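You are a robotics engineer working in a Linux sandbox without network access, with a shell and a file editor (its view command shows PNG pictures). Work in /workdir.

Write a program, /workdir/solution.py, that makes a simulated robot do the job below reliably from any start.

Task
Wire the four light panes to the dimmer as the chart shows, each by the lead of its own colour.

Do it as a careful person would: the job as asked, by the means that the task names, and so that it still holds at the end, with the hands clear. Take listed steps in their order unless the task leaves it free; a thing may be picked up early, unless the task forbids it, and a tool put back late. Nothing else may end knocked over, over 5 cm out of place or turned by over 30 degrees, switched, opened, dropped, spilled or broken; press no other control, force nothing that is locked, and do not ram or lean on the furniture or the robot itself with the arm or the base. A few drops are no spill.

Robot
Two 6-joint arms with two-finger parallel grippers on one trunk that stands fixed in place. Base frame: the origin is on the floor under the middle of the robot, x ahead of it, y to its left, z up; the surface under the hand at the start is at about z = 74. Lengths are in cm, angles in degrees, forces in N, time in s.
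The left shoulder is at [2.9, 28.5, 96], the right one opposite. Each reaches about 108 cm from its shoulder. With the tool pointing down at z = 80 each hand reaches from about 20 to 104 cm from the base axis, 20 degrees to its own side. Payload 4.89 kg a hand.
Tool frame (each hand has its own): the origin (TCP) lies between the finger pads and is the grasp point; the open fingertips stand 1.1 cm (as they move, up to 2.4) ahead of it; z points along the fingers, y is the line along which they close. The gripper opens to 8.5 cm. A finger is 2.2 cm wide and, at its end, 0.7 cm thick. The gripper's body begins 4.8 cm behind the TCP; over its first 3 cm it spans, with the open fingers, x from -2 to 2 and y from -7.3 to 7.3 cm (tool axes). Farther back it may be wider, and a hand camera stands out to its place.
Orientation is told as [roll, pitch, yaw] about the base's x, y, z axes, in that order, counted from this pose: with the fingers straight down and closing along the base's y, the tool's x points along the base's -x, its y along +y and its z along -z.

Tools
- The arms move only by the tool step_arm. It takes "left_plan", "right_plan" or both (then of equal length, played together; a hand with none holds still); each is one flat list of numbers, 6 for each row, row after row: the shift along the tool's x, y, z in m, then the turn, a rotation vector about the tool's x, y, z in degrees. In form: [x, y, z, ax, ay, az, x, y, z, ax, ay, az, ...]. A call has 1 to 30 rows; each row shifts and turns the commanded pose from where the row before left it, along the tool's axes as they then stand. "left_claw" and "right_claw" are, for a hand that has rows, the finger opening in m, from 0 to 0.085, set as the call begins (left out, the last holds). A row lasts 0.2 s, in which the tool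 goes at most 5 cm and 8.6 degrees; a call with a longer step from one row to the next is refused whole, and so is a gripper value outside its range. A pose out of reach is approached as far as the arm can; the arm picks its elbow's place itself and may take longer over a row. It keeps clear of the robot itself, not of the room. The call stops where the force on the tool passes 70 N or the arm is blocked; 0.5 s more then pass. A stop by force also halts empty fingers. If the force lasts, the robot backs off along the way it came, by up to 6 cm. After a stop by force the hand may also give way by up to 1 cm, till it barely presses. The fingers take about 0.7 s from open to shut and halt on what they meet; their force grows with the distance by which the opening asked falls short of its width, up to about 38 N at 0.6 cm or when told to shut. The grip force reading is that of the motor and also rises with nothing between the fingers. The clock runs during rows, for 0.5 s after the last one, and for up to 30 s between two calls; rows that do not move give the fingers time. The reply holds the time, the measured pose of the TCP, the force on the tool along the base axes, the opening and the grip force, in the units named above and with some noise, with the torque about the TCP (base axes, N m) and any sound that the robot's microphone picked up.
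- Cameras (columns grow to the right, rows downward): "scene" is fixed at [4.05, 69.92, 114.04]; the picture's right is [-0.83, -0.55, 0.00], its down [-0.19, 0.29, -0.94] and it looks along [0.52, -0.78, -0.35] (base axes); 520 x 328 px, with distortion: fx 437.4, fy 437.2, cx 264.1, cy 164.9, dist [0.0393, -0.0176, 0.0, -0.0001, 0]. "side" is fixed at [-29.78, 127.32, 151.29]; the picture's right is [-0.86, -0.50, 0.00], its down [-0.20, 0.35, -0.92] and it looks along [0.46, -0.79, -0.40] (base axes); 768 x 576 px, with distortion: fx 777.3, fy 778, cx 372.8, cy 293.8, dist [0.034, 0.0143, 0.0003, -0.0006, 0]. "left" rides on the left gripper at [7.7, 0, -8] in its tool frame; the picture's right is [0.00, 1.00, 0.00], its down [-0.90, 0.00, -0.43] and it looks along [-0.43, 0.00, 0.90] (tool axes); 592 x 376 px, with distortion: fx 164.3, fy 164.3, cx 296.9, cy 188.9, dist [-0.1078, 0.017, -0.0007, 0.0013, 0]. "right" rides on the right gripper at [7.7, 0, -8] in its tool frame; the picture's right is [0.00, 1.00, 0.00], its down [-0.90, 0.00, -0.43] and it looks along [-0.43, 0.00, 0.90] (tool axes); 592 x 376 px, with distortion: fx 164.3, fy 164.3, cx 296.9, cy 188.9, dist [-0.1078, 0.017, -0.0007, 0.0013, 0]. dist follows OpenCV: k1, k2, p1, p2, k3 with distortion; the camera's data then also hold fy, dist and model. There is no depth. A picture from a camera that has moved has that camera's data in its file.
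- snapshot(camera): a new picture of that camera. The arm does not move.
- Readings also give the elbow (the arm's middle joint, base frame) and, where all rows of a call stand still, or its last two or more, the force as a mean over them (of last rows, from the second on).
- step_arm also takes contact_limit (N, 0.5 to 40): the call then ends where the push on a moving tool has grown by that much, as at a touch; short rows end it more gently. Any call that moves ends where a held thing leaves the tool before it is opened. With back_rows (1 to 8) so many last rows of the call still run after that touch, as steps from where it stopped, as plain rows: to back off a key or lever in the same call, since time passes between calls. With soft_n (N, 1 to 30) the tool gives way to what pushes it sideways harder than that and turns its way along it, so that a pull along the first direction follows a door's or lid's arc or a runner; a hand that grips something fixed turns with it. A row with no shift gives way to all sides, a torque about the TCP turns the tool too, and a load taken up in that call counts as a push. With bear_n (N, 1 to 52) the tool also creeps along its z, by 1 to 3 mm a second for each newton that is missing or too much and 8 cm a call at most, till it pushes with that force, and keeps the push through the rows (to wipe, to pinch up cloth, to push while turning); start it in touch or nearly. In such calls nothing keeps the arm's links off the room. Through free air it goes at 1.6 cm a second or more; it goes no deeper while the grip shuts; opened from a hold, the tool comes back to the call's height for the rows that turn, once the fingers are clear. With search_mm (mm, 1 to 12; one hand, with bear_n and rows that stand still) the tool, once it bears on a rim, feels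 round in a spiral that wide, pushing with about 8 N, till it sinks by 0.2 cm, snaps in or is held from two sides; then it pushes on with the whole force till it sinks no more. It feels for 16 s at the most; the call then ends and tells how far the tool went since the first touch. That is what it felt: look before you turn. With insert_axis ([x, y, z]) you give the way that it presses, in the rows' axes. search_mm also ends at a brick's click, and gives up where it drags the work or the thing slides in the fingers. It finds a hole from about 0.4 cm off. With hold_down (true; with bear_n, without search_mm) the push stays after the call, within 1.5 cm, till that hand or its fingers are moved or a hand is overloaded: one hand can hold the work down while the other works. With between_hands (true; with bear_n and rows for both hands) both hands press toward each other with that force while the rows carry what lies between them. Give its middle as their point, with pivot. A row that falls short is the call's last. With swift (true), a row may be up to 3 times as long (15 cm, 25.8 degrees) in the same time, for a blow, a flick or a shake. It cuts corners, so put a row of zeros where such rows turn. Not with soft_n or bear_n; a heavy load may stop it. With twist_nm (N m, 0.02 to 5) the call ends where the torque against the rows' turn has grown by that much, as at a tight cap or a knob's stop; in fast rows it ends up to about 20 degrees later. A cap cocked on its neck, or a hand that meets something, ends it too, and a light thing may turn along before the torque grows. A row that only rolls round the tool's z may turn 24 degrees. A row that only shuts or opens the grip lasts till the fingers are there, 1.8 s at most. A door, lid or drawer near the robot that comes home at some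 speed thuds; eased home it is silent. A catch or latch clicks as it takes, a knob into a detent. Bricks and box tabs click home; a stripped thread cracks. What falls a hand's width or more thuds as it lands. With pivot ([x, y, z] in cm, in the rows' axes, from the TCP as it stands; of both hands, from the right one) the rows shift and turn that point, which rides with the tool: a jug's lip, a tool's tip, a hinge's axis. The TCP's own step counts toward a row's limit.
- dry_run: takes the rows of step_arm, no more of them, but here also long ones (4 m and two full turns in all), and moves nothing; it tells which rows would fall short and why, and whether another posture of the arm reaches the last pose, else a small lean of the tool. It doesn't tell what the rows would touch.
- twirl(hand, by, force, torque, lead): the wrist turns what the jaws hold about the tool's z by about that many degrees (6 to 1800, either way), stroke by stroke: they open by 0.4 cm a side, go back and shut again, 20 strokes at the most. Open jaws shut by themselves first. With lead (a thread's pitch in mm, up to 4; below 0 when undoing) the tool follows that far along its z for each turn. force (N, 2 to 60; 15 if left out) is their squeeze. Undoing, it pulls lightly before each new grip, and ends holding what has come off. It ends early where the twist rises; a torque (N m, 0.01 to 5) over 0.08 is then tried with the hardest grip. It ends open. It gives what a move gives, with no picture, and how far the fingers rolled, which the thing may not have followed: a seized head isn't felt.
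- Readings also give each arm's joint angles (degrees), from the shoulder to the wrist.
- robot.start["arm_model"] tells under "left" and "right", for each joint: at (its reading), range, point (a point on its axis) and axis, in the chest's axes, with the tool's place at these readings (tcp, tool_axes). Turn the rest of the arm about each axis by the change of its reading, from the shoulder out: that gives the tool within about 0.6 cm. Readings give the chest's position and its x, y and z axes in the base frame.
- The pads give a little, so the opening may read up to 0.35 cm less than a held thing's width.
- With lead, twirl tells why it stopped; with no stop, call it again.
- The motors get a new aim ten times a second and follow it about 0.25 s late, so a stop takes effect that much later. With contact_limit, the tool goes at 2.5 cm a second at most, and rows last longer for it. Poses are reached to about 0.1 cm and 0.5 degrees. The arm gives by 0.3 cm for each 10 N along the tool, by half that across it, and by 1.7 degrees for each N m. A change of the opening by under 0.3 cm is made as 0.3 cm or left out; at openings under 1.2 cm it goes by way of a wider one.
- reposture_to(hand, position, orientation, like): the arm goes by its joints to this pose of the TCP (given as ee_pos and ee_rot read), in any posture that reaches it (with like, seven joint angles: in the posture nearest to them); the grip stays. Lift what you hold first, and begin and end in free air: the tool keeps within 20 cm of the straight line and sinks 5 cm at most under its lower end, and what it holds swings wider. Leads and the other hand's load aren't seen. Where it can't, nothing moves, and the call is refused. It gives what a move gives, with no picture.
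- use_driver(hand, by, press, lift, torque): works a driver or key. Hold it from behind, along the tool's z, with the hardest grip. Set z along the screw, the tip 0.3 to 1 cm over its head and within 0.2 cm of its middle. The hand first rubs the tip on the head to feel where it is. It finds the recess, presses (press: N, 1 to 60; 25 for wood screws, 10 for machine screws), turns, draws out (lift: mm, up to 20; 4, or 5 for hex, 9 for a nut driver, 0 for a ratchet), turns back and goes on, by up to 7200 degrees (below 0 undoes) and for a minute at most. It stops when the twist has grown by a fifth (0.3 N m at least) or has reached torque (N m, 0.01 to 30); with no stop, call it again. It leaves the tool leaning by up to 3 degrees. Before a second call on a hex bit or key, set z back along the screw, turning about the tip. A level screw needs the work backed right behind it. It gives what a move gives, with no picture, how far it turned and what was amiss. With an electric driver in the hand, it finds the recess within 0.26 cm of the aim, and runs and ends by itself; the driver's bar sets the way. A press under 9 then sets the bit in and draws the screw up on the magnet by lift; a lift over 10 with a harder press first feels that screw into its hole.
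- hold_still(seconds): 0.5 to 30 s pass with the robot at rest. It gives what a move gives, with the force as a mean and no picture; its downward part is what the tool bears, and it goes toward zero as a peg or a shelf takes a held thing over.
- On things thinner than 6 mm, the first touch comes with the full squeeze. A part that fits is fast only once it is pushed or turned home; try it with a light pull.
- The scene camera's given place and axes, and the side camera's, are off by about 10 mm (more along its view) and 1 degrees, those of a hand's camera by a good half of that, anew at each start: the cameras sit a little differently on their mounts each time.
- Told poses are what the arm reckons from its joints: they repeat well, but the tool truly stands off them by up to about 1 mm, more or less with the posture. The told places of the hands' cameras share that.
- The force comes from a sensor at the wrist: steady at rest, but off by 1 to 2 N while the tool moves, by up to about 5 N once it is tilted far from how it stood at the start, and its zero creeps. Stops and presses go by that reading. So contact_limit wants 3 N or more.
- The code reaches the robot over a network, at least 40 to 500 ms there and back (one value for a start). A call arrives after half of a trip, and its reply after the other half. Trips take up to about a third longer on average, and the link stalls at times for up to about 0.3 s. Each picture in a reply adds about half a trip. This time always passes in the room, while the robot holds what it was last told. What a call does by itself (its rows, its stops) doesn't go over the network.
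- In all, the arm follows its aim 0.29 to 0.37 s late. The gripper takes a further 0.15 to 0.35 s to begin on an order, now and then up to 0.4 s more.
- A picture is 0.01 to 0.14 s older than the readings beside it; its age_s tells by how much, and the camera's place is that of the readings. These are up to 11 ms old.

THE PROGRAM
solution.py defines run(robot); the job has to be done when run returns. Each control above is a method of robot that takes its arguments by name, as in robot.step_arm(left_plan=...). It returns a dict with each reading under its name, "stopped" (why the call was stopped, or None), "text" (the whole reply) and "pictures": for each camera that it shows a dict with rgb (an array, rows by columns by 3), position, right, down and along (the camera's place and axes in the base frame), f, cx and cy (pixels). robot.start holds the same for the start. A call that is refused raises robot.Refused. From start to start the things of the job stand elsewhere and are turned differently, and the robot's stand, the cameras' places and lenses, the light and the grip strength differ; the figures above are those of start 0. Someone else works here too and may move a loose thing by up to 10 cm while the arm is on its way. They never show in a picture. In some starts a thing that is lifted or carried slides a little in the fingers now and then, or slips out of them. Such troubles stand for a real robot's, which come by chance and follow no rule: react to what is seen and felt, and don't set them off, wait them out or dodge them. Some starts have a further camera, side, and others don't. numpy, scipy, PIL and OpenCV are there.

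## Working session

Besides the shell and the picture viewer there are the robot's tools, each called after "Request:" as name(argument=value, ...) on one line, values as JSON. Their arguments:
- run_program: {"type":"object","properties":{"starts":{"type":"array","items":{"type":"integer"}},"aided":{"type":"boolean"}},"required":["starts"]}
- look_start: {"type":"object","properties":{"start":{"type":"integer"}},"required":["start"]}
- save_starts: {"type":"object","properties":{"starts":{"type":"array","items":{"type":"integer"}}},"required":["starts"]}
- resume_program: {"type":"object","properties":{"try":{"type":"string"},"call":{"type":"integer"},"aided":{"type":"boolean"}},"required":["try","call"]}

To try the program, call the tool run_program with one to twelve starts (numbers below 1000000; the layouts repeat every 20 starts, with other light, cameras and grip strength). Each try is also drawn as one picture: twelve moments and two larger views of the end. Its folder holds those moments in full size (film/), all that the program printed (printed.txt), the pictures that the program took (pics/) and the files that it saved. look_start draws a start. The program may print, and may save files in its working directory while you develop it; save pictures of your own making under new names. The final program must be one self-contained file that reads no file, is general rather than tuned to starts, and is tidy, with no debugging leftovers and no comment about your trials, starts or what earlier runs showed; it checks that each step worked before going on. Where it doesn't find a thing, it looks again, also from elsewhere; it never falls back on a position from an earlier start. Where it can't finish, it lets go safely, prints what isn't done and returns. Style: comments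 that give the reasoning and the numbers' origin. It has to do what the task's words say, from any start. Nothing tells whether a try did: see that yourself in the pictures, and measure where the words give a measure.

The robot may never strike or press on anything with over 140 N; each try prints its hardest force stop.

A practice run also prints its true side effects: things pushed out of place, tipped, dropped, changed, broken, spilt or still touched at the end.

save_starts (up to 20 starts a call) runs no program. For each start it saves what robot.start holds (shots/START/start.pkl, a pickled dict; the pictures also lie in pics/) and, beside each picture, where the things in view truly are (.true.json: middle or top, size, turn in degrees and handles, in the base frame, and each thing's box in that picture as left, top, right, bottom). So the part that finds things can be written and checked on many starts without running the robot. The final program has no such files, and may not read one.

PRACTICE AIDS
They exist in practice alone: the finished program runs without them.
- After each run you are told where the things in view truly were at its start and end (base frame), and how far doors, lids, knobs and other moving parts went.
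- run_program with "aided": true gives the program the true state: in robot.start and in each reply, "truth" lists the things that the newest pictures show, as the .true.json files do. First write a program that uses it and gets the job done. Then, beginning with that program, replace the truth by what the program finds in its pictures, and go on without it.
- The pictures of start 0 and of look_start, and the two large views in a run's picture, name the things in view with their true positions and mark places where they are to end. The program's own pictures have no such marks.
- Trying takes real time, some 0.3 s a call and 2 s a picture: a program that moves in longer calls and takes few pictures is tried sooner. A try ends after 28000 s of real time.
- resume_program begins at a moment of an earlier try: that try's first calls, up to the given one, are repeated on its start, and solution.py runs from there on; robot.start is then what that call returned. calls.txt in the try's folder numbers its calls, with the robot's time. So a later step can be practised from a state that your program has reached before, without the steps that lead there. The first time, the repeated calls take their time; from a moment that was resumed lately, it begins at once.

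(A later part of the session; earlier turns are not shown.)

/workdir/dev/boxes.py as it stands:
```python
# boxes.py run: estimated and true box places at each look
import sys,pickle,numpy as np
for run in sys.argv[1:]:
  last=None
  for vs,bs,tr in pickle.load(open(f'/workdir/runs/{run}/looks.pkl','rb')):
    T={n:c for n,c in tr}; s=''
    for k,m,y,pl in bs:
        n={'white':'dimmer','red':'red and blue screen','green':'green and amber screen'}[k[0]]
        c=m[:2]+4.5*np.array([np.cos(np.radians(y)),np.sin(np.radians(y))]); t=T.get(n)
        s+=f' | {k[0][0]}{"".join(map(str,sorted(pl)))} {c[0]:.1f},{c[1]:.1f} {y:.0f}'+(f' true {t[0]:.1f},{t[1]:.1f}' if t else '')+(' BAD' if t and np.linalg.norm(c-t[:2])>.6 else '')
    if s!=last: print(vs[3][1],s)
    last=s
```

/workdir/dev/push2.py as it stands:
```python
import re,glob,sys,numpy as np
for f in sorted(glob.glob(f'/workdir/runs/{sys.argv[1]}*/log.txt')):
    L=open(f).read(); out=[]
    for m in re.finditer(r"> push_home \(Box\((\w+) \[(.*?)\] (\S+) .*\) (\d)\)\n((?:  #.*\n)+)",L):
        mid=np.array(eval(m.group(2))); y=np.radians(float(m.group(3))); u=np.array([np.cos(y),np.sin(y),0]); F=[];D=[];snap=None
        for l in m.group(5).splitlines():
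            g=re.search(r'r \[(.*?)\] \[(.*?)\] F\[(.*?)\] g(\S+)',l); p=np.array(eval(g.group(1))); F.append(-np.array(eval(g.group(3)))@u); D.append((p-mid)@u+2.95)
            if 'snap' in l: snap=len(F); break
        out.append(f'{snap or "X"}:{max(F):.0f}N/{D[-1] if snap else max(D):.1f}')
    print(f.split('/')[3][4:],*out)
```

Request:
run_program(starts=[25,26,27,28,30,31,32,34,36,37,38,39], aided=true)

```text
start 25: the program ran to its end; ended at 1452 s after 733 calls; force stops 0; side effects: none; picture: runs/027_start25/film.png
truly, at the start (base frame, cm): green lead middle [45.7, -25.3, 74.2]; green plug middle [38.9, -13.3, 74.5], turned -164.0 degrees; green plug middle [42.8, -10.6, 74.5], turned 36.0 degrees; amber lead middle [41.0, 15.0, 74.2]; amber plug middle [31.6, 3.9, 74.5], turned -18.0 degrees; amber plug middle [35.7, 1.5, 74.5], turned -26.0 degrees; red lead middle [52.3, 21.6, 74.2]; red plug middle [49.2, 7.3, 74.5], turned 47.0 degrees; red plug middle [54.0, 7.1, 74.5], turned 0.0 degrees; blue lead middle [23.8, -25.9, 73.9]; blue plug middle [25.8, -11.5, 74.5], turned -18.0 degrees; blue plug middle [30.4, -13.0, 74.5], turned -18.0 degrees; wiring chart middle [77.9, -9.4, 91.3], turned -89.0 degrees; red and blue screen middle [58.4, -23.4, 83.9], turned -88.0 degrees; green and amber screen middle [56.1, 24.9, 84.0], turned -67.0 degrees; brass thumb nut middle [60.5, 40.0, 74.7], turned 90.0 degrees
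truly, at the end (base frame, cm): green lead middle [40.0, 13.1, 75.6]; green plug middle [48.6, 27.5, 78.2], turned -63.0 degrees; green plug middle [55.4, 2.3, 78.2], turned -87.0 degrees; amber lead middle [44.7, 5.0, 78.0]; amber plug middle [55.4, -6.9, 78.2], turned -89.0 degrees; amber plug middle [52.4, 18.0, 78.2], turned 123.0 degrees; red lead middle [42.0, -2.8, 75.9]; red plug middle [52.7, -18.4, 78.2], turned -93.0 degrees; red plug middle [55.3, 6.9, 78.2], turned 91.0 degrees; blue lead middle [41.6, -15.3, 76.0]; blue plug middle [55.4, -2.4, 78.2], turned -87.0 degrees; blue plug middle [52.9, -28.6, 78.2], turned -89.0 degrees
#385 carry: a cord holds the hand back
#474 push_home: the plug did not latch
#586 push_home: the plug did not latch
All four panes are wired as the chart shows.
calls 733 real 1675

start 26: the program ran to its end; ended at 1615 s after 688 calls; force stops 0; side effects: none; picture: runs/027_start26/film.png
truly, at the start (base frame, cm): green lead middle [48.5, -19.1, 74.3]; green plug middle [47.3, -5.6, 74.6], turned -109.0 degrees; green plug middle [52.1, -4.2, 74.6], turned -178.0 degrees; amber lead middle [36.8, 27.0, 74.2]; amber plug middle [34.6, 12.6, 74.5], turned 14.0 degrees; amber plug middle [39.4, 12.6, 74.5], turned 5.0 degrees; red lead middle [48.0, 26.5, 74.2]; red plug middle [45.5, 12.1, 74.5], turned 13.0 degrees; red plug middle [50.3, 12.1, 74.5], turned 5.0 degrees; blue lead middle [48.9, -7.6, 74.2]; blue plug middle [38.4, 2.5, 74.5], turned 37.0 degrees; blue plug middle [42.3, 5.4, 74.5], turned 42.0 degrees; red and blue screen middle [61.6, -23.9, 83.9], turned -98.0 degrees; green and amber screen middle [63.4, 24.4, 83.9], turned -103.0 degrees; dimmer middle [62.2, 0.2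, 77.3], turned -95.0 degrees; brass thumb nut middle [65.5, 40.0, 74.7], turned 90.0 degrees
truly, at the end (base frame, cm): green lead middle [45.8, 18.2, 75.6]; green plug middle [59.0, 30.7, 78.2], turned -86.0 degrees; green plug middle [56.9, 3.1, 78.2], turned 12.0 degrees; amber lead middle [44.8, 4.6, 76.2]; amber plug middle [56.0, -6.0, 78.2], turned -98.0 degrees; amber plug middle [56.7, 20.7, 78.2], turned -106.0 degrees; red lead middle [44.4, -5.4, 75.7]; red plug middle [56.5, -18.1, 78.2], turned 88.0 degrees; red plug middle [57.4, 7.7, 78.2], turned 86.0 degrees; blue lead middle [43.9, -15.5, 77.0]; blue plug middle [56.5, -1.5, 78.2], turned -95.0 degrees; blue plug middle [55.1, -28.2, 78.2], turned -98.0 degrees
#383 carry: a cord holds the hand back
#439 take: the fingers shut to 0.04 cm, which is not the plug's width
#520 push_home: the plug did not latch
All four panes are wired as the chart shows.
calls 688 real 1629

start 27: the program ran to its end; ended at 1037 s after 476 calls; force stops 0; side effects: none; picture: runs/027_start27/film.png
truly, at the start (base frame, cm): green lead middle [35.0, -25.4, 74.3]; green plug middle [39.4, -11.8, 74.5], turned 160.0 degrees; green plug middle [43.9, -13.5, 74.5], turned 145.0 degrees; amber lead middle [25.5, 28.4, 74.2]; amber plug middle [28.0, 14.0, 74.5], turned -161.0 degrees; amber plug middle [32.5, 15.7, 74.5], turned -161.0 degrees; red lead middle [52.7, 18.1, 74.2]; red plug middle [46.5, 5.0, 74.5], turned -2.0 degrees; red plug middle [51.1, 3.6, 74.5], turned -12.0 degrees; blue lead middle [33.3, -18.5, 74.2]; blue plug middle [30.8, -3.6, 74.5], turned 175.0 degrees; blue plug middle [35.5, -4.7, 74.5], turned 0.0 degrees; green and amber screen middle [57.0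, 22.8, 84.0], turned -79.0 degrees; red and blue screen middle [53.1, -23.7, 83.9], turned -91.0 degrees; wiring chart middle [78.8, -8.1, 91.3], turned -79.0 degrees; brass thumb nut middle [60.5, 40.0, 74.7], turned 90.0 degrees
truly, at the end (base frame, cm): green lead middle [39.3, 12.7, 75.7]; green plug middle [50.3, 26.8, 78.2], turned 98.0 degrees; green plug middle [53.7, 1.8, 78.2], turned 76.0 degrees; amber lead middle [39.5, 4.5, 75.9]; amber plug middle [53.0, -7.4, 78.2], turned -97.0 degrees; amber plug middle [52.2, 16.8, 78.2], turned -82.0 degrees; red lead middle [38.6, -4.2, 75.7]; red plug middle [47.5, -18.5, 78.2], turned -109.0 degrees; red plug middle [54.1, 6.3, 78.2], turned 90.0 degrees; blue lead middle [39.5, -13.6, 76.2]; blue plug middle [53.4, -2.8, 78.2], turned 83.0 degrees; blue plug middle [47.3, -28.7, 78.2], turned -92.0 degrees
All four panes are wired as the chart shows.
calls 476 real 1056

start 28: the program ran to its end; ended at 1209 s after 539 calls; force stops 0; side effects: none; picture: runs/027_start28/film.png
truly, at the start (base frame, cm): green lead middle [36.8, -25.5, 74.4]; green plug middle [42.1, -12.0, 74.5], turned 156.0 degrees; green plug middle [45.9, -14.2, 74.6], turned -25.0 degrees; amber lead middle [50.8, 10.0, 74.2]; amber plug middle [41.1, -0.9, 74.5], turned -26.0 degrees; amber plug middle [45.2, -3.5, 74.5], turned -28.0 degrees; red lead middle [41.3, 28.6, 74.2]; red plug middle [40.6, 14.0, 74.5], turned 21.0 degrees; red plug middle [45.4, 14.6, 74.5], turned 12.0 degrees; blue lead middle [35.6, -26.8, 74.3]; blue plug middle [27.0, -14.8, 74.5], turned 117.0 degrees; blue plug middle [31.3, -13.1, 74.5], turned 22.0 degrees; green and amber screen middle [56.6, 24.1,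 84.0], turned -77.0 degrees; red and blue screen middle [60.4, -24.5, 83.9], turned -91.0 degrees; wiring chart middle [78.1, -10.1, 91.3], turned -88.0 degrees; dimmer middle [59.2, -0.3, 77.3], turned -101.0 degrees
truly, at the end (base frame, cm): green lead middle [39.1, 13.5, 75.8]; green plug middle [49.6, 27.6, 78.2], turned 101.0 degrees; green plug middle [54.1, 3.0, 78.2], turned -100.0 degrees; amber lead middle [40.2, 4.9, 75.7]; amber plug middle [52.2, -6.0, 78.2], turned -105.0 degrees; amber plug middle [52.0, 17.7, 78.2], turned 107.0 degrees; red lead middle [43.5, -2.6, 75.9]; red plug middle [54.8, -19.2, 78.2], turned -93.0 degrees; red plug middle [54.9, 7.5, 78.2], turned 80.0 degrees; blue lead middle [47.5, -15.3, 75.7]; blue plug middle [53.2, -1.5, 78.2], turned 80.0 degrees; blue plug middle [54.5, -29.5, 78.2], turned -92.0 degrees
#209 carry: a cord holds the hand back
#246 take: the fingers did not get down to the plug
All four panes are wired as the chart shows.
calls 539 real 1299

start 30: the program ran to its end; ended at 1695 s after 670 calls; force stops 0; side effects: none; picture: runs/027_start30/film.png
truly, at the start (base frame, cm): green lead middle [44.1, -24.3, 74.2]; green plug middle [39.0, -10.7, 74.5], turned 167.0 degrees; green plug middle [43.7, -9.8, 74.5], turned -172.0 degrees; amber lead middle [24.6, 15.1, 74.1]; amber plug middle [25.7, 0.9, 74.5], turned -167.0 degrees; amber plug middle [31.3, 1.7, 74.5], turned -162.0 degrees; red lead middle [41.5, 16.0, 74.2]; red plug middle [41.2, 1.4, 74.5], turned 22.0 degrees; red plug middle [45.9, 2.1, 74.5], turned 14.0 degrees; blue lead middle [31.3, -26.5, 74.2]; blue plug middle [30.2, -12.0, 74.5], turned 146.0 degrees; blue plug middle [35.0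, -12.5, 74.5], turned -2.0 degrees; red and blue screen middle [56.4, -26.3, 84.0], turned -116.0 degrees; green and amber screen middle [61.0, 24.0, 83.9], turned -90.0 degrees; wiring chart middle [74.5, -8.3, 91.3], turned -92.0 degrees; brass thumb nut middle [60.5, 40.0, 74.7], turned 90.0 degrees
truly, at the end (base frame, cm): green lead middle [47.7, 14.4, 76.9]; green plug middle [55.2, 29.1, 78.2], turned -86.0 degrees; green plug middle [53.5, 1.4, 78.2], turned 96.0 degrees; amber lead middle [42.2, 6.2, 76.1]; amber plug middle [54.3, -7.8, 78.2], turned -86.0 degrees; amber plug middle [55.1, 18.9, 78.2], turned -90.0 degrees; red lead middle [40.5, -5.2, 75.7]; red plug middle [53.4, -19.1, 78.2], turned 68.0 degrees; red plug middle [53.1, 6.0, 78.2], turned 96.0 degrees; blue lead middle [38.8, -13.4, 75.8]; blue plug middle [53.9, -3.2, 78.2], turned 94.0 degrees; blue plug middle [49.0, -28.3, 78.2], turned -114.0 degrees
#74 take: the fingers shut to 1.39 cm, which is not the plug's width
#198 carry: a cord holds the hand back
#433 aim: the plug is covered, or not where it was
#495 find_hole: the pin did not find the socket
#561 take: the fingers shut to 0.0 cm, which is not the plug's width
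#596 carry: a cord holds the hand back
All four panes are wired as the chart shows.
calls 670 real 1589

start 31: the program ran to its end; ended at 1155 s after 566 calls; force stops 0; side effects: none; picture: runs/027_start31/film.png
truly, at the start (base frame, cm): green lead middle [45.2, -20.3, 74.2]; green plug middle [39.6, -6.9, 74.6], turned -115.0 degrees; green plug middle [44.3, -5.7, 74.5], turned 27.0 degrees; amber lead middle [38.1, 22.2, 74.3]; amber plug middle [32.1, 8.6, 74.5], turned 163.0 degrees; amber plug middle [36.6, 8.1, 74.5], turned -10.0 degrees; red lead middle [41.7, 24.8, 74.4]; red plug middle [42.9, 10.6, 74.5], turned 4.0 degrees; red plug middle [48.2, 11.6, 74.5], turned 15.0 degrees; blue lead middle [39.6, -13.1, 74.3]; blue plug middle [29.4, -2.7, 74.5], turned -147.0 degrees; blue plug middle [33.2, 0.0, 74.5], turned -147.0 degrees; green and amber screen middle [59.4, 18.4, 83.9], turned -93.0 degrees; red and blue screen middle [55.6, -30.8, 83.9], turned -112.0 degrees; dimmer middle [59.7, -5.1, 77.3], turned -89.0 degrees; brass thumb nut middle [60.5, 35.0, 74.7], turned 90.0 degrees
truly, at the end (base frame, cm): green lead middle [48.4, 5.8, 76.7]; green plug middle [54.0, 23.8, 78.2], turned -93.0 degrees; green plug middle [53.9, -3.0, 78.2], turned -68.0 degrees; amber lead middle [41.6, 0.8, 76.3]; amber plug middle [54.2, -12.1, 78.2], turned 91.0 degrees; amber plug middle [53.5, 13.6, 78.2], turned -89.0 degrees; red lead middle [41.9, -11.6, 76.5]; red plug middle [52.1, -23.9, 78.2], turned 72.0 degrees; red plug middle [53.8, 1.6, 78.2], turned -89.0 degrees; blue lead middle [44.7, -15.1, 77.0]; blue plug middle [54.1, -7.5, 78.2], turned -89.0 degrees; blue plug middle [48.5, -33.4, 78.2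], turned -110.0 degrees; red and blue screen middle [55.6, -30.7, 83.9], turned -112.0 degrees
#392 find_hole: the pin did not find the socket
All four panes are wired as the chart shows.
calls 566 real 1408

start 32: the program ran to its end; ended at 1049 s after 499 calls; force stops 0; side effects: none; picture: runs/027_start32/film.png
truly, at the start (base frame, cm): green lead middle [48.4, -16.2, 74.2]; green plug middle [43.3, -3.5, 74.5], turned -164.0 degrees; green plug middle [47.6, -1.4, 74.5], turned 27.0 degrees; amber lead middle [32.8, 23.1, 74.2]; amber plug middle [27.7, 9.5, 74.5], turned 2.0 degrees; amber plug middle [32.4, 8.6, 74.5], turned -6.0 degrees; red lead middle [43.3, 29.5, 74.2]; red plug middle [43.7, 14.9, 74.5], turned 25.0 degrees; red plug middle [48.4, 15.8, 74.5], turned 17.0 degrees; blue lead middle [37.0, -18.2, 74.2]; blue plug middle [31.9, -4.6, 74.5], turned 163.0 degrees; blue plug middle [36.6, -3.7, 74.5], turned 15.0 degrees; red and blue screen middle [56.7, -24.3, 83.9], turned -101.0 degrees; wiring chart middle [78.6, -5.9, 91.3], turned -80.0 degrees; dimmer middle [58.0, 0.3, 77.3], turned -96.0 degrees; green and amber screen middle [59.4, 23.9, 83.9], turned -82.0 degrees
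truly, at the end (base frame, cm): green lead middle [49.9, 19.4, 75.3]; green plug middle [52.5, 3.2, 78.2], turned -94.0 degrees; green plug middle [53.2, 28.2, 78.2], turned 97.0 degrees; amber lead middle [40.0, 7.0, 75.8]; amber plug middle [51.5, -6.0, 78.1], turned -103.0 degrees; amber plug middle [54.4, 18.0, 78.2], turned 115.0 degrees; red lead middle [40.1, -5.7, 75.6]; red plug middle [52.1, -18.4, 78.2], turned -115.0 degrees; red plug middle [53.0, 7.7, 78.2], turned 85.0 degrees; blue lead middle [40.7, -13.6, 76.1]; blue plug middle [52.0, -1.4, 78.2], turned 83.0 degrees; blue plug middle [50.2, -28.4, 78.2], turned 77.0 degrees
All four panes are wired as the chart shows.
calls 499 real 1086

start 34: the program ran to its end; ended at 4945 s after 2169 calls; force stops 0; side effects: none; picture: runs/027_start34/film.png
truly, at the start (base frame, cm): green lead middle [50.9, -23.6, 74.2]; green plug middle [42.8, -11.5, 74.5], turned 71.0 degrees; green plug middle [47.2, -9.5, 74.5], turned 27.0 degrees; amber lead middle [38.3, 15.4, 74.2]; amber plug middle [35.7, 1.1, 74.5], turned 12.0 degrees; amber plug middle [40.5, 1.0, 74.5], turned 4.0 degrees; red lead middle [50.5, 15.6, 74.2]; red plug middle [50.1, 1.1, 74.5], turned 27.0 degrees; red plug middle [54.9, 1.7, 74.5], turned 14.0 degrees; blue lead middle [34.0, -28.9, 74.2]; blue plug middle [32.8, -14.4, 74.5], turned 147.0 degrees; blue plug middle [37.6, -14.8, 74.5], turned -1.0 degrees; green and amber screen middle [65.3, 23.9, 83.9], turned -88.0 degrees; red and blue screen middle [60.3, -23.2, 84.0], turned -86.0 degrees; brass thumb nut middle [65.5, 40.0, 74.7], turned 90.0 degrees; brass thumb nut middle [60.0, 43.0, 74.7], turned 90.0 degrees
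truly, at the end (base frame, cm): green lead middle [46.6, 14.4, 75.9]; green plug middle [59.3, 28.9, 78.2], turned 85.0 degrees; green plug middle [58.8, 2.0, 78.2], turned -86.0 degrees; amber lead middle [41.6, 10.2, 75.7]; amber plug middle [59.5, 18.7, 78.2], turned 92.0 degrees; amber plug middle [36.1, -1.1, 74.8], turned 26.0 degrees; red lead middle [46.5, -4.9, 76.4]; red plug middle [53.8, -18.4, 78.2], turned -88.0 degrees; red plug middle [58.5, 6.6, 78.2], turned 94.0 degrees; blue lead middle [44.3, -14.8, 76.0]; blue plug middle [59.2, -2.6, 78.2], turned 92.0 degrees; blue plug middle [54.4, -28.5, 78.2], turned -78.0 degrees
#222 carry: the plug slipped out
#286 carry: a cord holds the hand back
#410 hold_box: there is no room to hold the box
#434 carry: a cord holds the hand back
#454 carry: a cord holds the hand back
#571 hold_box: there is no room to hold the box
#662 hold_box: there is no room to hold the box
#692 hold_box: there is no room to hold the box
#722 hold_box: there is no room to hold the box
#770 hold_box: there is no room to hold the box
#816 hold_box: there is no room to hold the box
#1001 take: the fingers shut to 0.0 cm, which is not the plug's width
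#1043 hold_box: there is no room to hold the box
#1392 take: the fingers shut to 0.0 cm, which is not the plug's width
#1426 carry: a cord holds the hand back
#1470 hold_box: there is no room to hold the box
Giving up: the leads could not be laid free
Not done: the amber lead in dimmer socket 4.
calls 2169 real 4440

start 36: the program ran to its end; ended at 904 s after 442 calls; force stops 0; side effects: none; picture: runs/027_start36/film.png
truly, at the start (base frame, cm): green lead middle [51.4, -23.3, 74.2]; green plug middle [45.7, -10.9, 74.5], turned -168.0 degrees; green plug middle [49.8, -8.4, 74.5], turned 32.0 degrees; amber lead middle [47.0, 32.6, 74.2]; amber plug middle [47.7, 18.1, 74.5], turned 25.0 degrees; amber plug middle [52.4, 19.1, 74.5], turned 17.0 degrees; red lead middle [55.6, 13.5, 74.2]; red plug middle [49.1, 0.5, 74.5], turned 128.0 degrees; red plug middle [53.7, -0.9, 74.5], turned -8.0 degrees; blue lead middle [34.8, -21.6, 74.2]; blue plug middle [33.4, -7.1, 74.5], turned 147.0 degrees; blue plug middle [38.2, -7.4, 74.5], turned 0.0 degrees; red and blue screen middle [60.7, -22.0, 83.9], turned -80.0 degrees; green and amber screen middle [65.0, 23.8, 83.9], turned -86.0 degrees; dimmer middle [63.3, 1.0, 77.3], turned -87.0 degrees; brass thumb nut middle [65.5, 40.0, 74.7], turned 90.0 degrees
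truly, at the end (base frame, cm): green lead middle [45.5, 14.8, 75.8]; green plug middle [58.9, 28.4, 78.2], turned 86.0 degrees; green plug middle [57.6, 3.1, 78.2], turned 91.0 degrees; amber lead middle [46.7, 8.6, 76.0]; amber plug middle [57.9, -6.1, 78.2], turned -91.0 degrees; amber plug middle [59.8, 18.3, 78.2], turned -92.0 degrees; red lead middle [43.7, -7.0, 75.9]; red plug middle [57.4, 7.7, 78.2], turned 95.0 degrees; red plug middle [54.2, -18.0, 78.2], turned -79.0 degrees; blue lead middle [44.7, -13.5, 76.5]; blue plug middle [57.7, -1.5, 78.2], turned 91.0 degrees; blue plug middle [55.9, -28.1, 78.2], turned 109.0 degrees
#341 aim: the plug is covered, or not where it was
All four panes are wired as the chart shows.
calls 442 real 953

start 37: the program ran to its end; ended at 1057 s after 483 calls; force stops 0; side effects: none; picture: runs/027_start37/film.png
truly, at the start (base frame, cm): green lead middle [48.8, -26.0, 74.2]; green plug middle [44.7, -12.0, 74.5], turned 152.0 degrees; green plug middle [49.4, -11.4, 74.5], turned 11.0 degrees; amber lead middle [33.9, 33.2, 74.2]; amber plug middle [33.5, 18.6, 74.5], turned 24.0 degrees; amber plug middle [37.9, 19.3, 74.5], turned 8.0 degrees; red lead middle [41.3, 27.0, 74.2]; red plug middle [39.2, 12.6, 74.5], turned 6.0 degrees; red plug middle [43.9, 12.7, 74.5], turned 13.0 degrees; blue lead middle [32.0, -14.6, 74.2]; blue plug middle [32.7, 0.0, 74.5], turned 139.0 degrees; blue plug middle [37.4, -1.1, 74.5], turned -9.0 degrees; red and blue screen middle [59.7, -23.8, 83.9], turned -89.0 degrees; green and amber screen middle [59.2, 25.2, 83.9], turned -82.0 degrees; wiring chart middle [77.0, -7.1, 91.3], turned -91.0 degrees; brass thumb nut middle [60.5,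 40.0, 74.7], turned 90.0 degrees
truly, at the end (base frame, cm): green lead middle [40.7, 15.8, 75.8]; green plug middle [52.8, 29.4, 78.2], turned 94.0 degrees; green plug middle [54.2, 2.9, 78.2], turned -91.0 degrees; amber lead middle [40.6, 7.7, 75.7]; amber plug middle [52.5, -6.1, 78.2], turned -106.0 degrees; amber plug middle [54.3, 19.3, 78.2], turned -152.0 degrees; red lead middle [42.8, -7.7, 75.8]; red plug middle [54.0, -18.8, 78.2], turned 99.0 degrees; red plug middle [55.0, 7.4, 78.2], turned 80.0 degrees; blue lead middle [42.0, -14.3, 75.7]; blue plug middle [53.3, -1.6, 78.2], turned -96.0 degrees; blue plug middle [54.1, -29.0, 78.2], turned 73.0 degrees
All four panes are wired as the chart shows.
calls 483 real 1145

start 38: the program ran to its end; ended at 893 s after 437 calls; force stops 0; side effects: none; picture: runs/027_start38/film.png
truly, at the start (base frame, cm): green lead middle [39.7, -15.9, 74.5]; green plug middle [39.1, -1.6, 74.5], turned 4.0 degrees; green plug middle [43.8, -2.3, 74.5], turned -7.0 degrees; amber lead middle [31.6, 25.4, 74.3]; amber plug middle [26.6, 11.8, 74.5], turned -3.0 degrees; amber plug middle [31.3, 10.8, 74.5], turned -8.0 degrees; red lead middle [35.1, 22.7, 74.3]; red plug middle [38.3, 8.5, 74.5], turned 19.0 degrees; red plug middle [42.6, 10.3, 74.5], turned 23.0 degrees; blue lead middle [39.6, -24.8, 74.2]; blue plug middle [31.9, -12.5, 74.5], turned 54.0 degrees; blue plug middle [36.3, -10.7, 74.5], turned 26.0 degrees; red and blue screen middle [56.6, -23.8, 83.9], turned -99.0 degrees; green and amber screen middle [58.7, 24.3, 83.9], turned -103.0 degrees; wiring chart middle [74.8, 7.4, 91.3], turned -93.0 degrees; brass thumb nut middle [60.5, 40.0, 74.7], turned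 90.0 degrees
truly, at the end (base frame, cm): green lead middle [41.7, 17.6, 75.9]; green plug middle [54.2, 30.5, 78.2], turned -46.0 degrees; green plug middle [54.2, 3.4, 78.2], turned -98.0 degrees; amber lead middle [39.9, 8.7, 75.8]; amber plug middle [52.6, -5.7, 78.2], turned -102.0 degrees; amber plug middle [52.0, 20.6, 78.2], turned -102.0 degrees; red lead middle [40.8, -3.1, 75.7]; red plug middle [51.7, -17.9, 78.2], turned 102.0 degrees; red plug middle [54.9, 7.9, 78.2], turned 86.0 degrees; blue lead middle [39.5, -13.5, 77.0]; blue plug middle [53.5, -1.2, 78.2], turned -100.0 degrees; blue plug middle [50.1, -28.0, 78.2], turned -91.0 degrees
All four panes are wired as the chart shows.
calls 437 real 954

start 39: the program ran to its end; ended at 1476 s after 566 calls; force stops 0; side effects: none; picture: runs/027_start39/film.png
truly, at the start (base frame, cm): green lead middle [37.5, -31.9, 74.2]; green plug middle [38.9, -17.4, 74.5], turned 130.0 degrees; green plug middle [43.5, -18.6, 74.5], turned -11.0 degrees; amber lead middle [49.6, 2.8, 74.2]; amber plug middle [38.9, -7.0, 74.5], turned -34.0 degrees; amber plug middle [42.6, -9.9, 74.5], turned 141.0 degrees; red lead middle [52.7, 25.1, 74.2]; red plug middle [43.7, 13.6, 74.5], turned -23.0 degrees; red plug middle [47.9, 11.3, 74.5], turned 149.0 degrees; blue lead middle [30.0, -21.1, 74.2]; blue plug middle [28.4, -6.6, 74.5], turned 148.0 degrees; blue plug middle [33.2, -6.9, 74.5], turned 0.0 degrees; green and amber screen middle [59.0, 18.4, 84.0], turned -91.0 degrees; red and blue screen middle [59.2, -28.3, 83.9], turned -90.0 degrees; brass thumb nut middle [60.5, 35.0, 74.7], turned 90.0 degrees; brass thumb nut middle [55.0, 38.0, 74.7], turned 90.0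 degrees
truly, at the end (base frame, cm): green lead middle [40.4, 9.7, 75.8]; green plug middle [52.8, 23.6, 78.2], turned 86.0 degrees; green plug middle [53.0, -3.3, 78.2], turned -76.0 degrees; amber lead middle [41.1, -0.2, 75.7]; amber plug middle [52.5, 13.4, 78.2], turned 88.0 degrees; amber plug middle [53.8, -12.5, 78.2], turned -84.0 degrees; red lead middle [40.1, -11.7, 75.6]; red plug middle [53.4, -23.3, 78.2], turned -94.0 degrees; red plug middle [52.5, 1.3, 78.2], turned 97.0 degrees; blue lead middle [43.7, -21.5, 76.8]; blue plug middle [53.5, -33.5, 78.2], turned 90.0 degrees; blue plug middle [53.4, -7.9, 78.2], turned 96.0 degrees
All four panes are wired as the chart shows.
calls 566 real 1471
```

```bash
cd /workdir; python dev/boxes.py 027_start34 | head -30; python dev/push2.py 027; grep -n "TROUBLE in\|^> take\|^> put_down\|^> plug_in\|^> draw_out" runs/027_start34/log.txt | grep -v "in plug_in" | cut -c1-170 | sed -n 1,75p
```

```text
42  | w 64.7,0.2 4 true 64.7,0.0 | r 60.2,-23.0 4 true 60.3,-23.2 | g 65.3,24.0 2 true 65.3,23.9
67  | w 64.7,0.1 3 true 64.7,0.0 | r 60.0,-23.1 4 true 60.0,-23.3 | g 65.3,24.0 2 true 65.3,23.9
92  | w 64.7,0.1 3 true 64.7,0.0 | r 59.8,-23.0 3 true 59.8,-23.1 | g 65.3,23.9 2 true 65.3,23.9
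134  | w1 64.7,0.1 3 true 64.7,0.0 | r 59.8,-23.0 3 true 59.8,-23.1 | g 65.3,23.9 2 true 65.3,23.9
198  | w1 64.7,0.1 3 true 64.7,0.0 | r 59.8,-23.0 3 true 59.8,-23.1 | g0 65.2,24.0 2 true 65.3,23.8
216  | w1 64.7,0.2 3 true 64.7,0.0 | r 59.8,-23.0 3 true 59.8,-23.1 | g0 65.2,24.0 2 true 65.3,23.8
232  | w1 64.7,0.1 3 true 64.7,0.0 | r 59.8,-23.0 3 true 59.8,-23.1 | g0 65.2,24.0 2 true 65.3,23.8
279  | w1 64.7,0.2 3 true 64.7,0.0 | r0 59.7,-22.9 3 true 59.8,-23.1 | g0 65.2,24.0 2 true 65.3,23.8
298  | w1 64.7,0.1 3 true 64.7,0.0 | r0 59.7,-22.9 3 true 59.8,-23.1 | g0 65.2,24.0 2 true 65.3,23.8
315  | w1 64.7,0.1 3 true 64.7,0.0 | r0 59.7,-22.9 3 true 59.8,-23.1 | g0 65.2,23.9 2 true 65.3,23.8
332  | w1 64.7,0.2 3 true 64.7,0.0 | r0 59.7,-22.9 3 true 59.8,-23.1 | g0 65.2,24.0 2 true 65.3,23.8
377  | w1 64.7,0.1 3 true 64.7,0.0 | r0 59.6,-22.9 3 true 59.8,-23.1 | g01 65.2,24.0 2 true 65.3,23.8
395  | w1 64.7,0.2 3 true 64.7,0.0 | r0 59.7,-22.9 3 true 59.8,-23.1 | g01 65.2,24.0 2 true 65.3,23.8
426  | w1 64.7,0.1 3 true 64.7,0.0 | r0 59.7,-22.9 3 true 59.8,-23.1 | g01 65.2,24.0 2 true 65.3,23.8
466  | w1 64.7,0.1 3 true 64.7,0.0 | r0 59.6,-22.9 3 true 59.8,-23.1 | g01 65.2,24.0 2 true 65.3,23.8
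510  | w01 64.7,0.2 4 true 64.7,0.0 | r0 59.6,-22.9 3 true 59.8,-23.1 | g01 65.2,24.0 2 true 65.3,23.8
558  | w01 64.7,0.2 4 true 64.7,0.0 | r01 59.7,-23.0 3 true 59.8,-23.1 | g01 65.2,24.0 2 true 65.3,23.8
587  | w01 64.7,0.1 4 true 64.7,0.0 | r01 59.7,-23.0 3 true 59.8,-23.1 | g01 65.2,24.0 2 true 65.3,23.8
632  | w012 64.7,0.1 3 true 64.7,0.0 | r01 59.7,-23.0 3 true 59.8,-23.1 | g01 65.2,24.0 2 true 65.3,23.8
994  | w012 64.8,0.1 3 true 64.7,0.0 | r01 59.7,-23.0 3 true 59.8,-23.1 | g01 65.2,24.0 2 true 65.3,23.8
1011  | w012 64.7,0.1 3 true 64.7,0.0 | r01 59.7,-23.0 3 true 59.8,-23.1 | g01 65.2,24.0 2 true 65.3,23.8
1029  | w012 64.8,0.1 3 true 64.7,0.0 | r01 59.7,-23.0 3 true 59.8,-23.1 | g01 65.2,24.0 2 true 65.3,23.8
1059  | w012 64.7,0.1 3 true 64.7,0.0 | r01 59.7,-23.0 3 true 59.8,-23.1 | g01 65.2,24.0 2 true 65.3,23.8
1438  | w012 64.7,0.1 3 true 64.7,0.0 | r01 59.7,-23.0 3 true 59.8,-23.1 | g01 65.2,24.0 2 true 65.1,23.9
1794  | w012 64.8,0.1 3 true 64.7,0.0 | r01 59.7,-23.0 3 true 59.8,-23.1 | g01 65.2,24.0 2 true 65.1,23.9
1812  | w012 64.7,0.1 3 true 64.7,0.0 | r01 59.7,-23.0 3 true 59.8,-23.1 | g01 65.2,24.0 2 true 65.1,23.9
start25 13:19N/1.5 5:15N/1.5 4:13N/1.4 6:16N/1.5 5:15N/1.4 X:24N/1.0 4:13N/1.4 X:22N/0.8 4:14N/1.3 7:13N/1.9
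start26 4:15N/1.3 4:13N/1.4 5:15N/1.4 9:18N/1.6 6:13N/1.6 6:13N/1.7 X:22N/1.9 4:14N/1.3 15:18N/1.6
start27 4:16N/1.2 6:15N/1.5 4:12N/1.3 5:15N/1.4 4:14N/1.4 5:16N/1.4 4:13N/1.4 5:14N/1.5
start28 5:13N/1.5 4:13N/1.4 6:15N/1.5 6:17N/1.4 5:17N/1.3 3:14N/1.2 6:17N/1.5 5:15N/1.4
start30 5:16N/1.4 5:16N/1.4 5:15N/1.5 4:14N/1.4 5:12N/1.4 5:15N/1.3 5:15N/1.5 4:15N/1.2
start31 4:13N/1.3 5:15N/1.3 4:15N/1.3 4:14N/1.3 4:14N/1.4 5:15N/1.4 6:15N/1.5 5:14N/1.6
start32 6:15N/1.5 4:15N/1.4 6:15N/1.6 4:16N/1.1 5:14N/1.5 4:15N/1.2 3:14N/1.3 5:16N/1.3
start34 3:16N/1.2 5:15N/1.4 7:16N/1.5 5:14N/1.4 6:16N/1.4 5:14N/1.6 5:14N/1.6
start36 6:16N/1.5 5:14N/1.6 6:15N/1.6 4:14N/1.4 6:13N/1.6 4:13N/1.4 3:14N/1.2 5:16N/1.5
start37 4:12N/1.4 12:19N/1.7 6:15N/1.4 4:12N/1.4 7:16N/1.6 6:16N/1.5 3:13N/1.2 7:15N/1.6
start38 4:16N/1.3 5:13N/1.5 5:15N/1.4 4:13N/1.5 5:15N/1.4 6:15N/1.6 3:13N/1.3 7:15N/1.7
start39 3:13N/1.2 4:13N/1.4 5:15N/1.3 6:15N/1.5 5:16N/1.4 5:16N/1.4 6:16N/1.4 5:16N/1.4
49:> draw_out (Box(red [55.69,-23.35,78.34] 4.1 []) green [55.5,-25.6,74.2])
50:> take (Grasp(left green [47.38,-9.72] h114 s0.95 to=None [47.38,-9.72,76.47] [0,0,-66] o2.2))
63:> put_down (fn)
85:> draw_out (Box(red [55.47,-23.43,78.29] 3.8 []) green [54.6,-16.0,74.2])
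86:> take (Grasp(left green [38.81,-9.68] h142 s0.98 to=None [38.81,-9.68,76.47] [0,0,-38] o2.2))
99:> put_down (fn)
127:> take (Grasp(left green [45.72,8.49] h116 s0.96 to=('white', 1) [45.83,8.26,76.47] [0,0,116] o2.2))
138:> plug_in (Box(white [60.21,-0.14,78.24] 3.5 []) 1)
188:> take (Grasp(left green [33.29,9.09] h132 s0.98 to=('green', 0) [33.45,8.90,76.47] [0,0,132] o2.2))
199:> plug_in (Box(green [60.79,23.75,78.26] 2.2 []) 0)
270:> take (Grasp(left red [50.11,1.45] h-80 s0.93 to=None [50.31,0.37,76.47] [0,0,-80] o2.2))
278:> put_down ()
300:> take (Grasp(left red [57.22,3.10] h-66 s0.92 to=None [52.40,14.09,76.47] [0,0,-66] o2.2 CORD))
306:> put_down ()
308:! TROUBLE in carry : the plug slipped out
328:> take (Grasp(left red [44.51,1.45] h-99 s0.97 to=('red', 0) [44.55,1.69,76.47] [0,0,-99] o2.2))
339:> plug_in (Box(red [55.33,-23.26,78.21] 3.4 []) 0)
393:> take (Grasp(right red [44.24,5.70] h96 s0.90 to=None [45.47,-6.24,76.47] [0,0,-84] o2.2 CORD))
399:> put_down ()
402:! TROUBLE in carry : a cord holds the hand back
419:> draw_out (Box(white [60.21,-0.13,78.24] 3.5 [1]) red [59.5,4.3,74.1])
425:> take (Grasp(left amber [39.52,7.17] h-70 s0.93 to=None [36.59,15.04,76.47] [0,0,-70] o2.2 CORD))
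431:> put_down ()
452:> take (Grasp(left amber [38.64,6.64] h-76 s0.94 to=None [36.09,16.98,76.47] [0,0,-76] o2.2 CORD))
458:> put_down ()
479:> take (Grasp(right amber [46.74,14.26] h-70 s0.95 to=('green', 1) [46.65,14.49,76.47] [0,0,-70] o2.2))
490:> plug_in (Box(green [60.73,23.79,78.27] 2.5 [0]) 1)
541:> take (Grasp(left amber [42.10,9.88] h-122 s0.97 to=None [42.62,10.74,76.47] [0,0,58] o2.2))
549:> put_down ()
570:> take (Grasp(right amber [45.99,11.84] h-122 s0.95 to=('white', 3) [46.12,12.05,76.47] [0,0,-122] o2.2))
581:> plug_in (Box(white [60.19,-0.12,78.25] 3.5 [1]) 3)
591:! TROUBLE in hold_box : there is no room to hold the box
593:> put_down ()
618:> take (Grasp(left red [57.29,5.24] h31 s0.57 to=None [50.08,0.94,76.47] [0,0,31] o2.2 CORD))
625:> put_down ()
628:! TROUBLE in carry : a cord holds the hand back
650:> take (Grasp(right red [49.27,7.96] h74 s0.80 to=None [45.95,-3.42,76.47] [0,0,74] o2.2 CORD))
657:> put_down ()
660:! TROUBLE in carry : a cord holds the hand back
682:> take (Grasp(left red [57.74,11.02] h2 s0.96 to=('white', 0) [57.49,11.01,76.47] [0,0,-8] o2.2))
693:> plug_in (Box(white [60.19,-0.15,78.23] 3.4 [1]) 0)
743:> take (Grasp(right blue [37.58,-14.89] h86 s0.98 to=('red', 1) [37.56,-15.14,76.47] [0,0,86] o2.2))
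754:> plug_in (Box(red [55.14,-23.17,78.27] 3.4 [0]) 1)
809:> take (Grasp(right amber [41.18,-8.16] h-51 s0.98 to=('white', 3) [41.02,-7.97,76.47] [0,0,-51] o2.2))
820:> plug_in (Box(white [60.18,-0.13,78.22] 3.6 [1, 0]) 3)
828:! TROUBLE in hold_box : there is no room to hold the box
830:> put_down ()
855:> take (Grasp(right blue [32.80,-14.62] h87 s0.98 to=('white', 2) [32.78,-14.87,76.47] [0,0,87] o2.2))
866:> plug_in (Box(white [60.19,-0.15,78.23] 3.6 [1, 0]) 2)
916:> take (Grasp(right amber [34.90,-10.64] h-98 s0.80 to=None [35.53,-6.34,76.47] [0,0,82] o2.2 CORD))
922:> put_down ()
942:> take (Grasp(right amber [35.73,0.80] h-52 s0.98 to=('white', 3) [35.58,1.00,76.47] [0,0,-52] o2.2))
953:> plug_in (Box(white [60.21,-0.13,78.24] 3.1 [1, 0, 2]) 3)
961:! TROUBLE in hold_box : there is no room to hold the box
963:> put_down ()
988:> take (Grasp(right amber [38.82,-6.39] h-14 s0.97 to=('white', 3) [38.58,-6.33,76.47] [0,0,-14] o2.2))
999:> plug_in (Box(white [60.20,-0.13,78.23] 3.1 [1, 0, 2]) 3)
1007:! TROUBLE in hold_box : there is no room to hold the box
1009:> put_down ()
1034:> take (Grasp(right amber [36.70,-8.47] h-39 s0.87 to=('white', 3) [36.51,-8.32,76.47] [0,0,-39] o2.2))
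1045:> plug_in (Box(white [60.22,-0.12,78.23] 3.1 [1, 0, 2]) 3)
1053:! TROUBLE in hold_box : there is no room to hold the box
1055:> put_down ()
1080:> take (Grasp(right amber [35.80,-7.93] h-72 s0.97 to=None [34.43,-3.65,76.47] [0,0,-72] o2.2 CORD))
1086:> put_down ()
1106:> take (Grasp(right amber [33.04,9.11] h-58 s0.95 to=('white', 3) [32.91,9.32,76.47] [0,0,-58] o2.2))
1117:> plug_in (Box(white [60.19,-0.11,78.24] 3.1 [1, 0, 2]) 3)
1126:! TROUBLE in hold_box : there is no room to hold the box
1128:> put_down ()
1151:> take (Grasp(right amber [44.92,-13.37] h-12 s0.82 to=None [46.00,-13.60,76.47] [0,0,-37] o2.8))
1159:> put_down ()
1179:> take (Grasp(right amber [34.86,-4.34] h-46 s0.94 to=('white', 3) [34.69,-4.16,76.47] [0,0,-46] o2.2))
1190:> plug_in (Box(white [60.22,-0.13,78.25] 3.1 [1, 0, 2]) 3)
1198:! TROUBLE in hold_box : there is no room to hold the box
1200:> put_down ()
```

```bash
cd /workdir/dev && cat mock.py | head -50; sed -n 1,40p ../src/c_rings.py; ls
```

```text
from lib import *
C=pickle.load(open('/workdir/dev/cal.pkl','rb'))
class Mock(Job):
    """kinematic stand-in: moves always succeed"""
    def __init__(s,start):
        class R: pass
        r=R(); r.start=start; super().__init__(r)
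        s.P={h:Rig.pose(s,h) for h in HANDS}; s.G={h:8.5 for h in HANDS}; s.minroom=9; s.trace=[]
    def pose(s,h): return s.P[h]
    def gap(s,h): return s.G[h]
    def force(s,h): return np.array([0,0,45.])
    def heard(s,x): return x=='snap'
    def look(s,h): return None
    def move(s,routes,opening=None,step=4,rest=0,**o):
        for h,r in routes.items():
            if opening is not None: s.G[h]=opening
            if r: s.P[h]=r[-1]; s.trace.append((h,len(r)))
        if o.get('contact_limit')==4 and s.holder==h: s.P[h]=s.P[h].shifted(.6*UP); return 'touch'
if __name__=='__main__':
  for S in map(int,sys.argv[1:]) if sys.argv[1:] else range(20):
    d,T=survey(S); M,bs=C[S]; t0=time.time(); out=f'{S:2d}'
    J=Mock(d['start']); J.boxes=boxes=[Box(*b) for b in bs]
    for b in boxes:
        for i in range(len(b.kinds)):
            for bb in boxes: bb.plugged={k:'red' for k in range(len(bb.kinds)) if not(bb is b and k==i)}
            hand=plugging_hand(b,i); st='over'
            try:
                J.P={h:J.station(h,47,14,24,0) for h in HANDS}; J.G={h:8.5 for h in HANDS}; J.holder=None
                st='park'; J.park(other_hand(hand))
                J.P[hand]=Pose([40,0,GRASP_Z],[0,0,-80]); J.G[hand]=1.08; J.held=Grasp(Plug('red',np.zeros(3),0,1),hand,J.P[hand])
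                st='face26'; next(J.face_socket(b,i,26.0))
                st='hold'; roll=J.hold_box(b,i); hp=J.P[other_hand(hand)]; n=J.trace[-3][1]
                st='face19'; next(J.face_socket(b,i,19.5))
                st='carry'; J.carry(hand,plugging_pose(b,i,-.8,roll))
                J.P[hand]=plugging_pose(b,i,1.4,roll); r=J.room(hand,J.P[hand],1.1,J.arms[other_hand(hand)].balls(hp,0)); 
                st='push'; J.push_home(b,i)
                st='after'; J.look_with_both(boxes[0].middle[0]-16,14,17,-40); J.look_with_both(*OVERVIEWS[0])
                st='again'; J.shut_on=lambda g:setattr(J,'held',g); J.press_again(b,i)
                out+=f' ok{n}'+('R' if roll else '')
            except (Trouble,StopIteration) as e: out+=f' [{b.kinds[0]}{i} {st} {e}]'
    print(out,round(time.time()-t0),flush=True)

# ---------------------------------------------------------------- the dimmer and the screens

CLEAR_BOX = 0.3     # a box in plain view scores 0.4 to 0.85 in the search, anything else under 0.3


class Box:
    """The dimmer or a screen. `middle` lies on its front between the sockets, `yaw` is the way
    in which plugs go in, and `kinds` are its rings from the robot's left to its right."""

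    def __init__(self, kinds, middle, yaw):
        self.kinds, self.middle, self.yaw = kinds, np.array(middle, float), yaw
        self.is_dimmer = len(kinds) == 4
        self.width = DIMMER_WIDTH if self.is_dimmer else SCREEN_WIDTH
        pitch = DIMMER_PITCH if self.is_dimmer else SCREEN_PITCH
        self.offsets = pitch * ((len(kinds) - 1) / 2 - np.arange(len(kinds)))
        self.plugged = {}       # socket index -> colour of the plug in it

    def at(self, behind, left, up=0.0):
        """A point told from the middle of the front."""
        return self.middle + behind * unit(self.yaw) + left * unit(self.yaw + 90) + up * UP

    def socket(self, index):
        return self.at(0.0, self.offsets[index])


def ring_radii(kind):
    """A ring's inner and outer radius."""
    return (0.55, 0.85) if kind == "white" else (0.55, 1.05)


def ring_image(view, kind):
    """An image in which rings of this kind stand out from the front that they are printed on."""
    if kind == "white":
        return view.feature(kind)
    # The wood is of nearly the hue of red and amber, so a soft measure of likeness is used here.
    hue, usual = COLOURS[kind]
    chroma = view.chroma() * np.exp(-1j * np.radians(hue))
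    return ((chroma.real - np.abs(chroma.imag)) / usual).astype(np.float32)

base.py
boxes.py
cache.py
cal.pkl
cam.py
ctx.sh
dbg.py
e1.py
e2.py
e3.py
ed.py
lib.py
m_left0.png
m_left1.png
m_right0.png
m_right1.png
m_scene0.png
m_scene1.png
mk.sh
mock.py
mock2.py
mont.py
ov.py
pic.py
pulls.py
push.py
push2.py
rp.py
summ.py
t.png
t1.py
t10.py
t11.py
t12.py
t13.py
t14.py
t15.py
t16.py
t17.py
t18.py
t19.py
t2.png
t2.py
t3.py
t4.py
t5.py
t6.py
t7.py
t8.py
t9.py
takes.py
tile.py
v1.py
v2.py
v3.py
v4.py
v5.py
v6.py
w1.py
w2.py
w3.py
w4.py
x1.py
x2.py
x3.py
```

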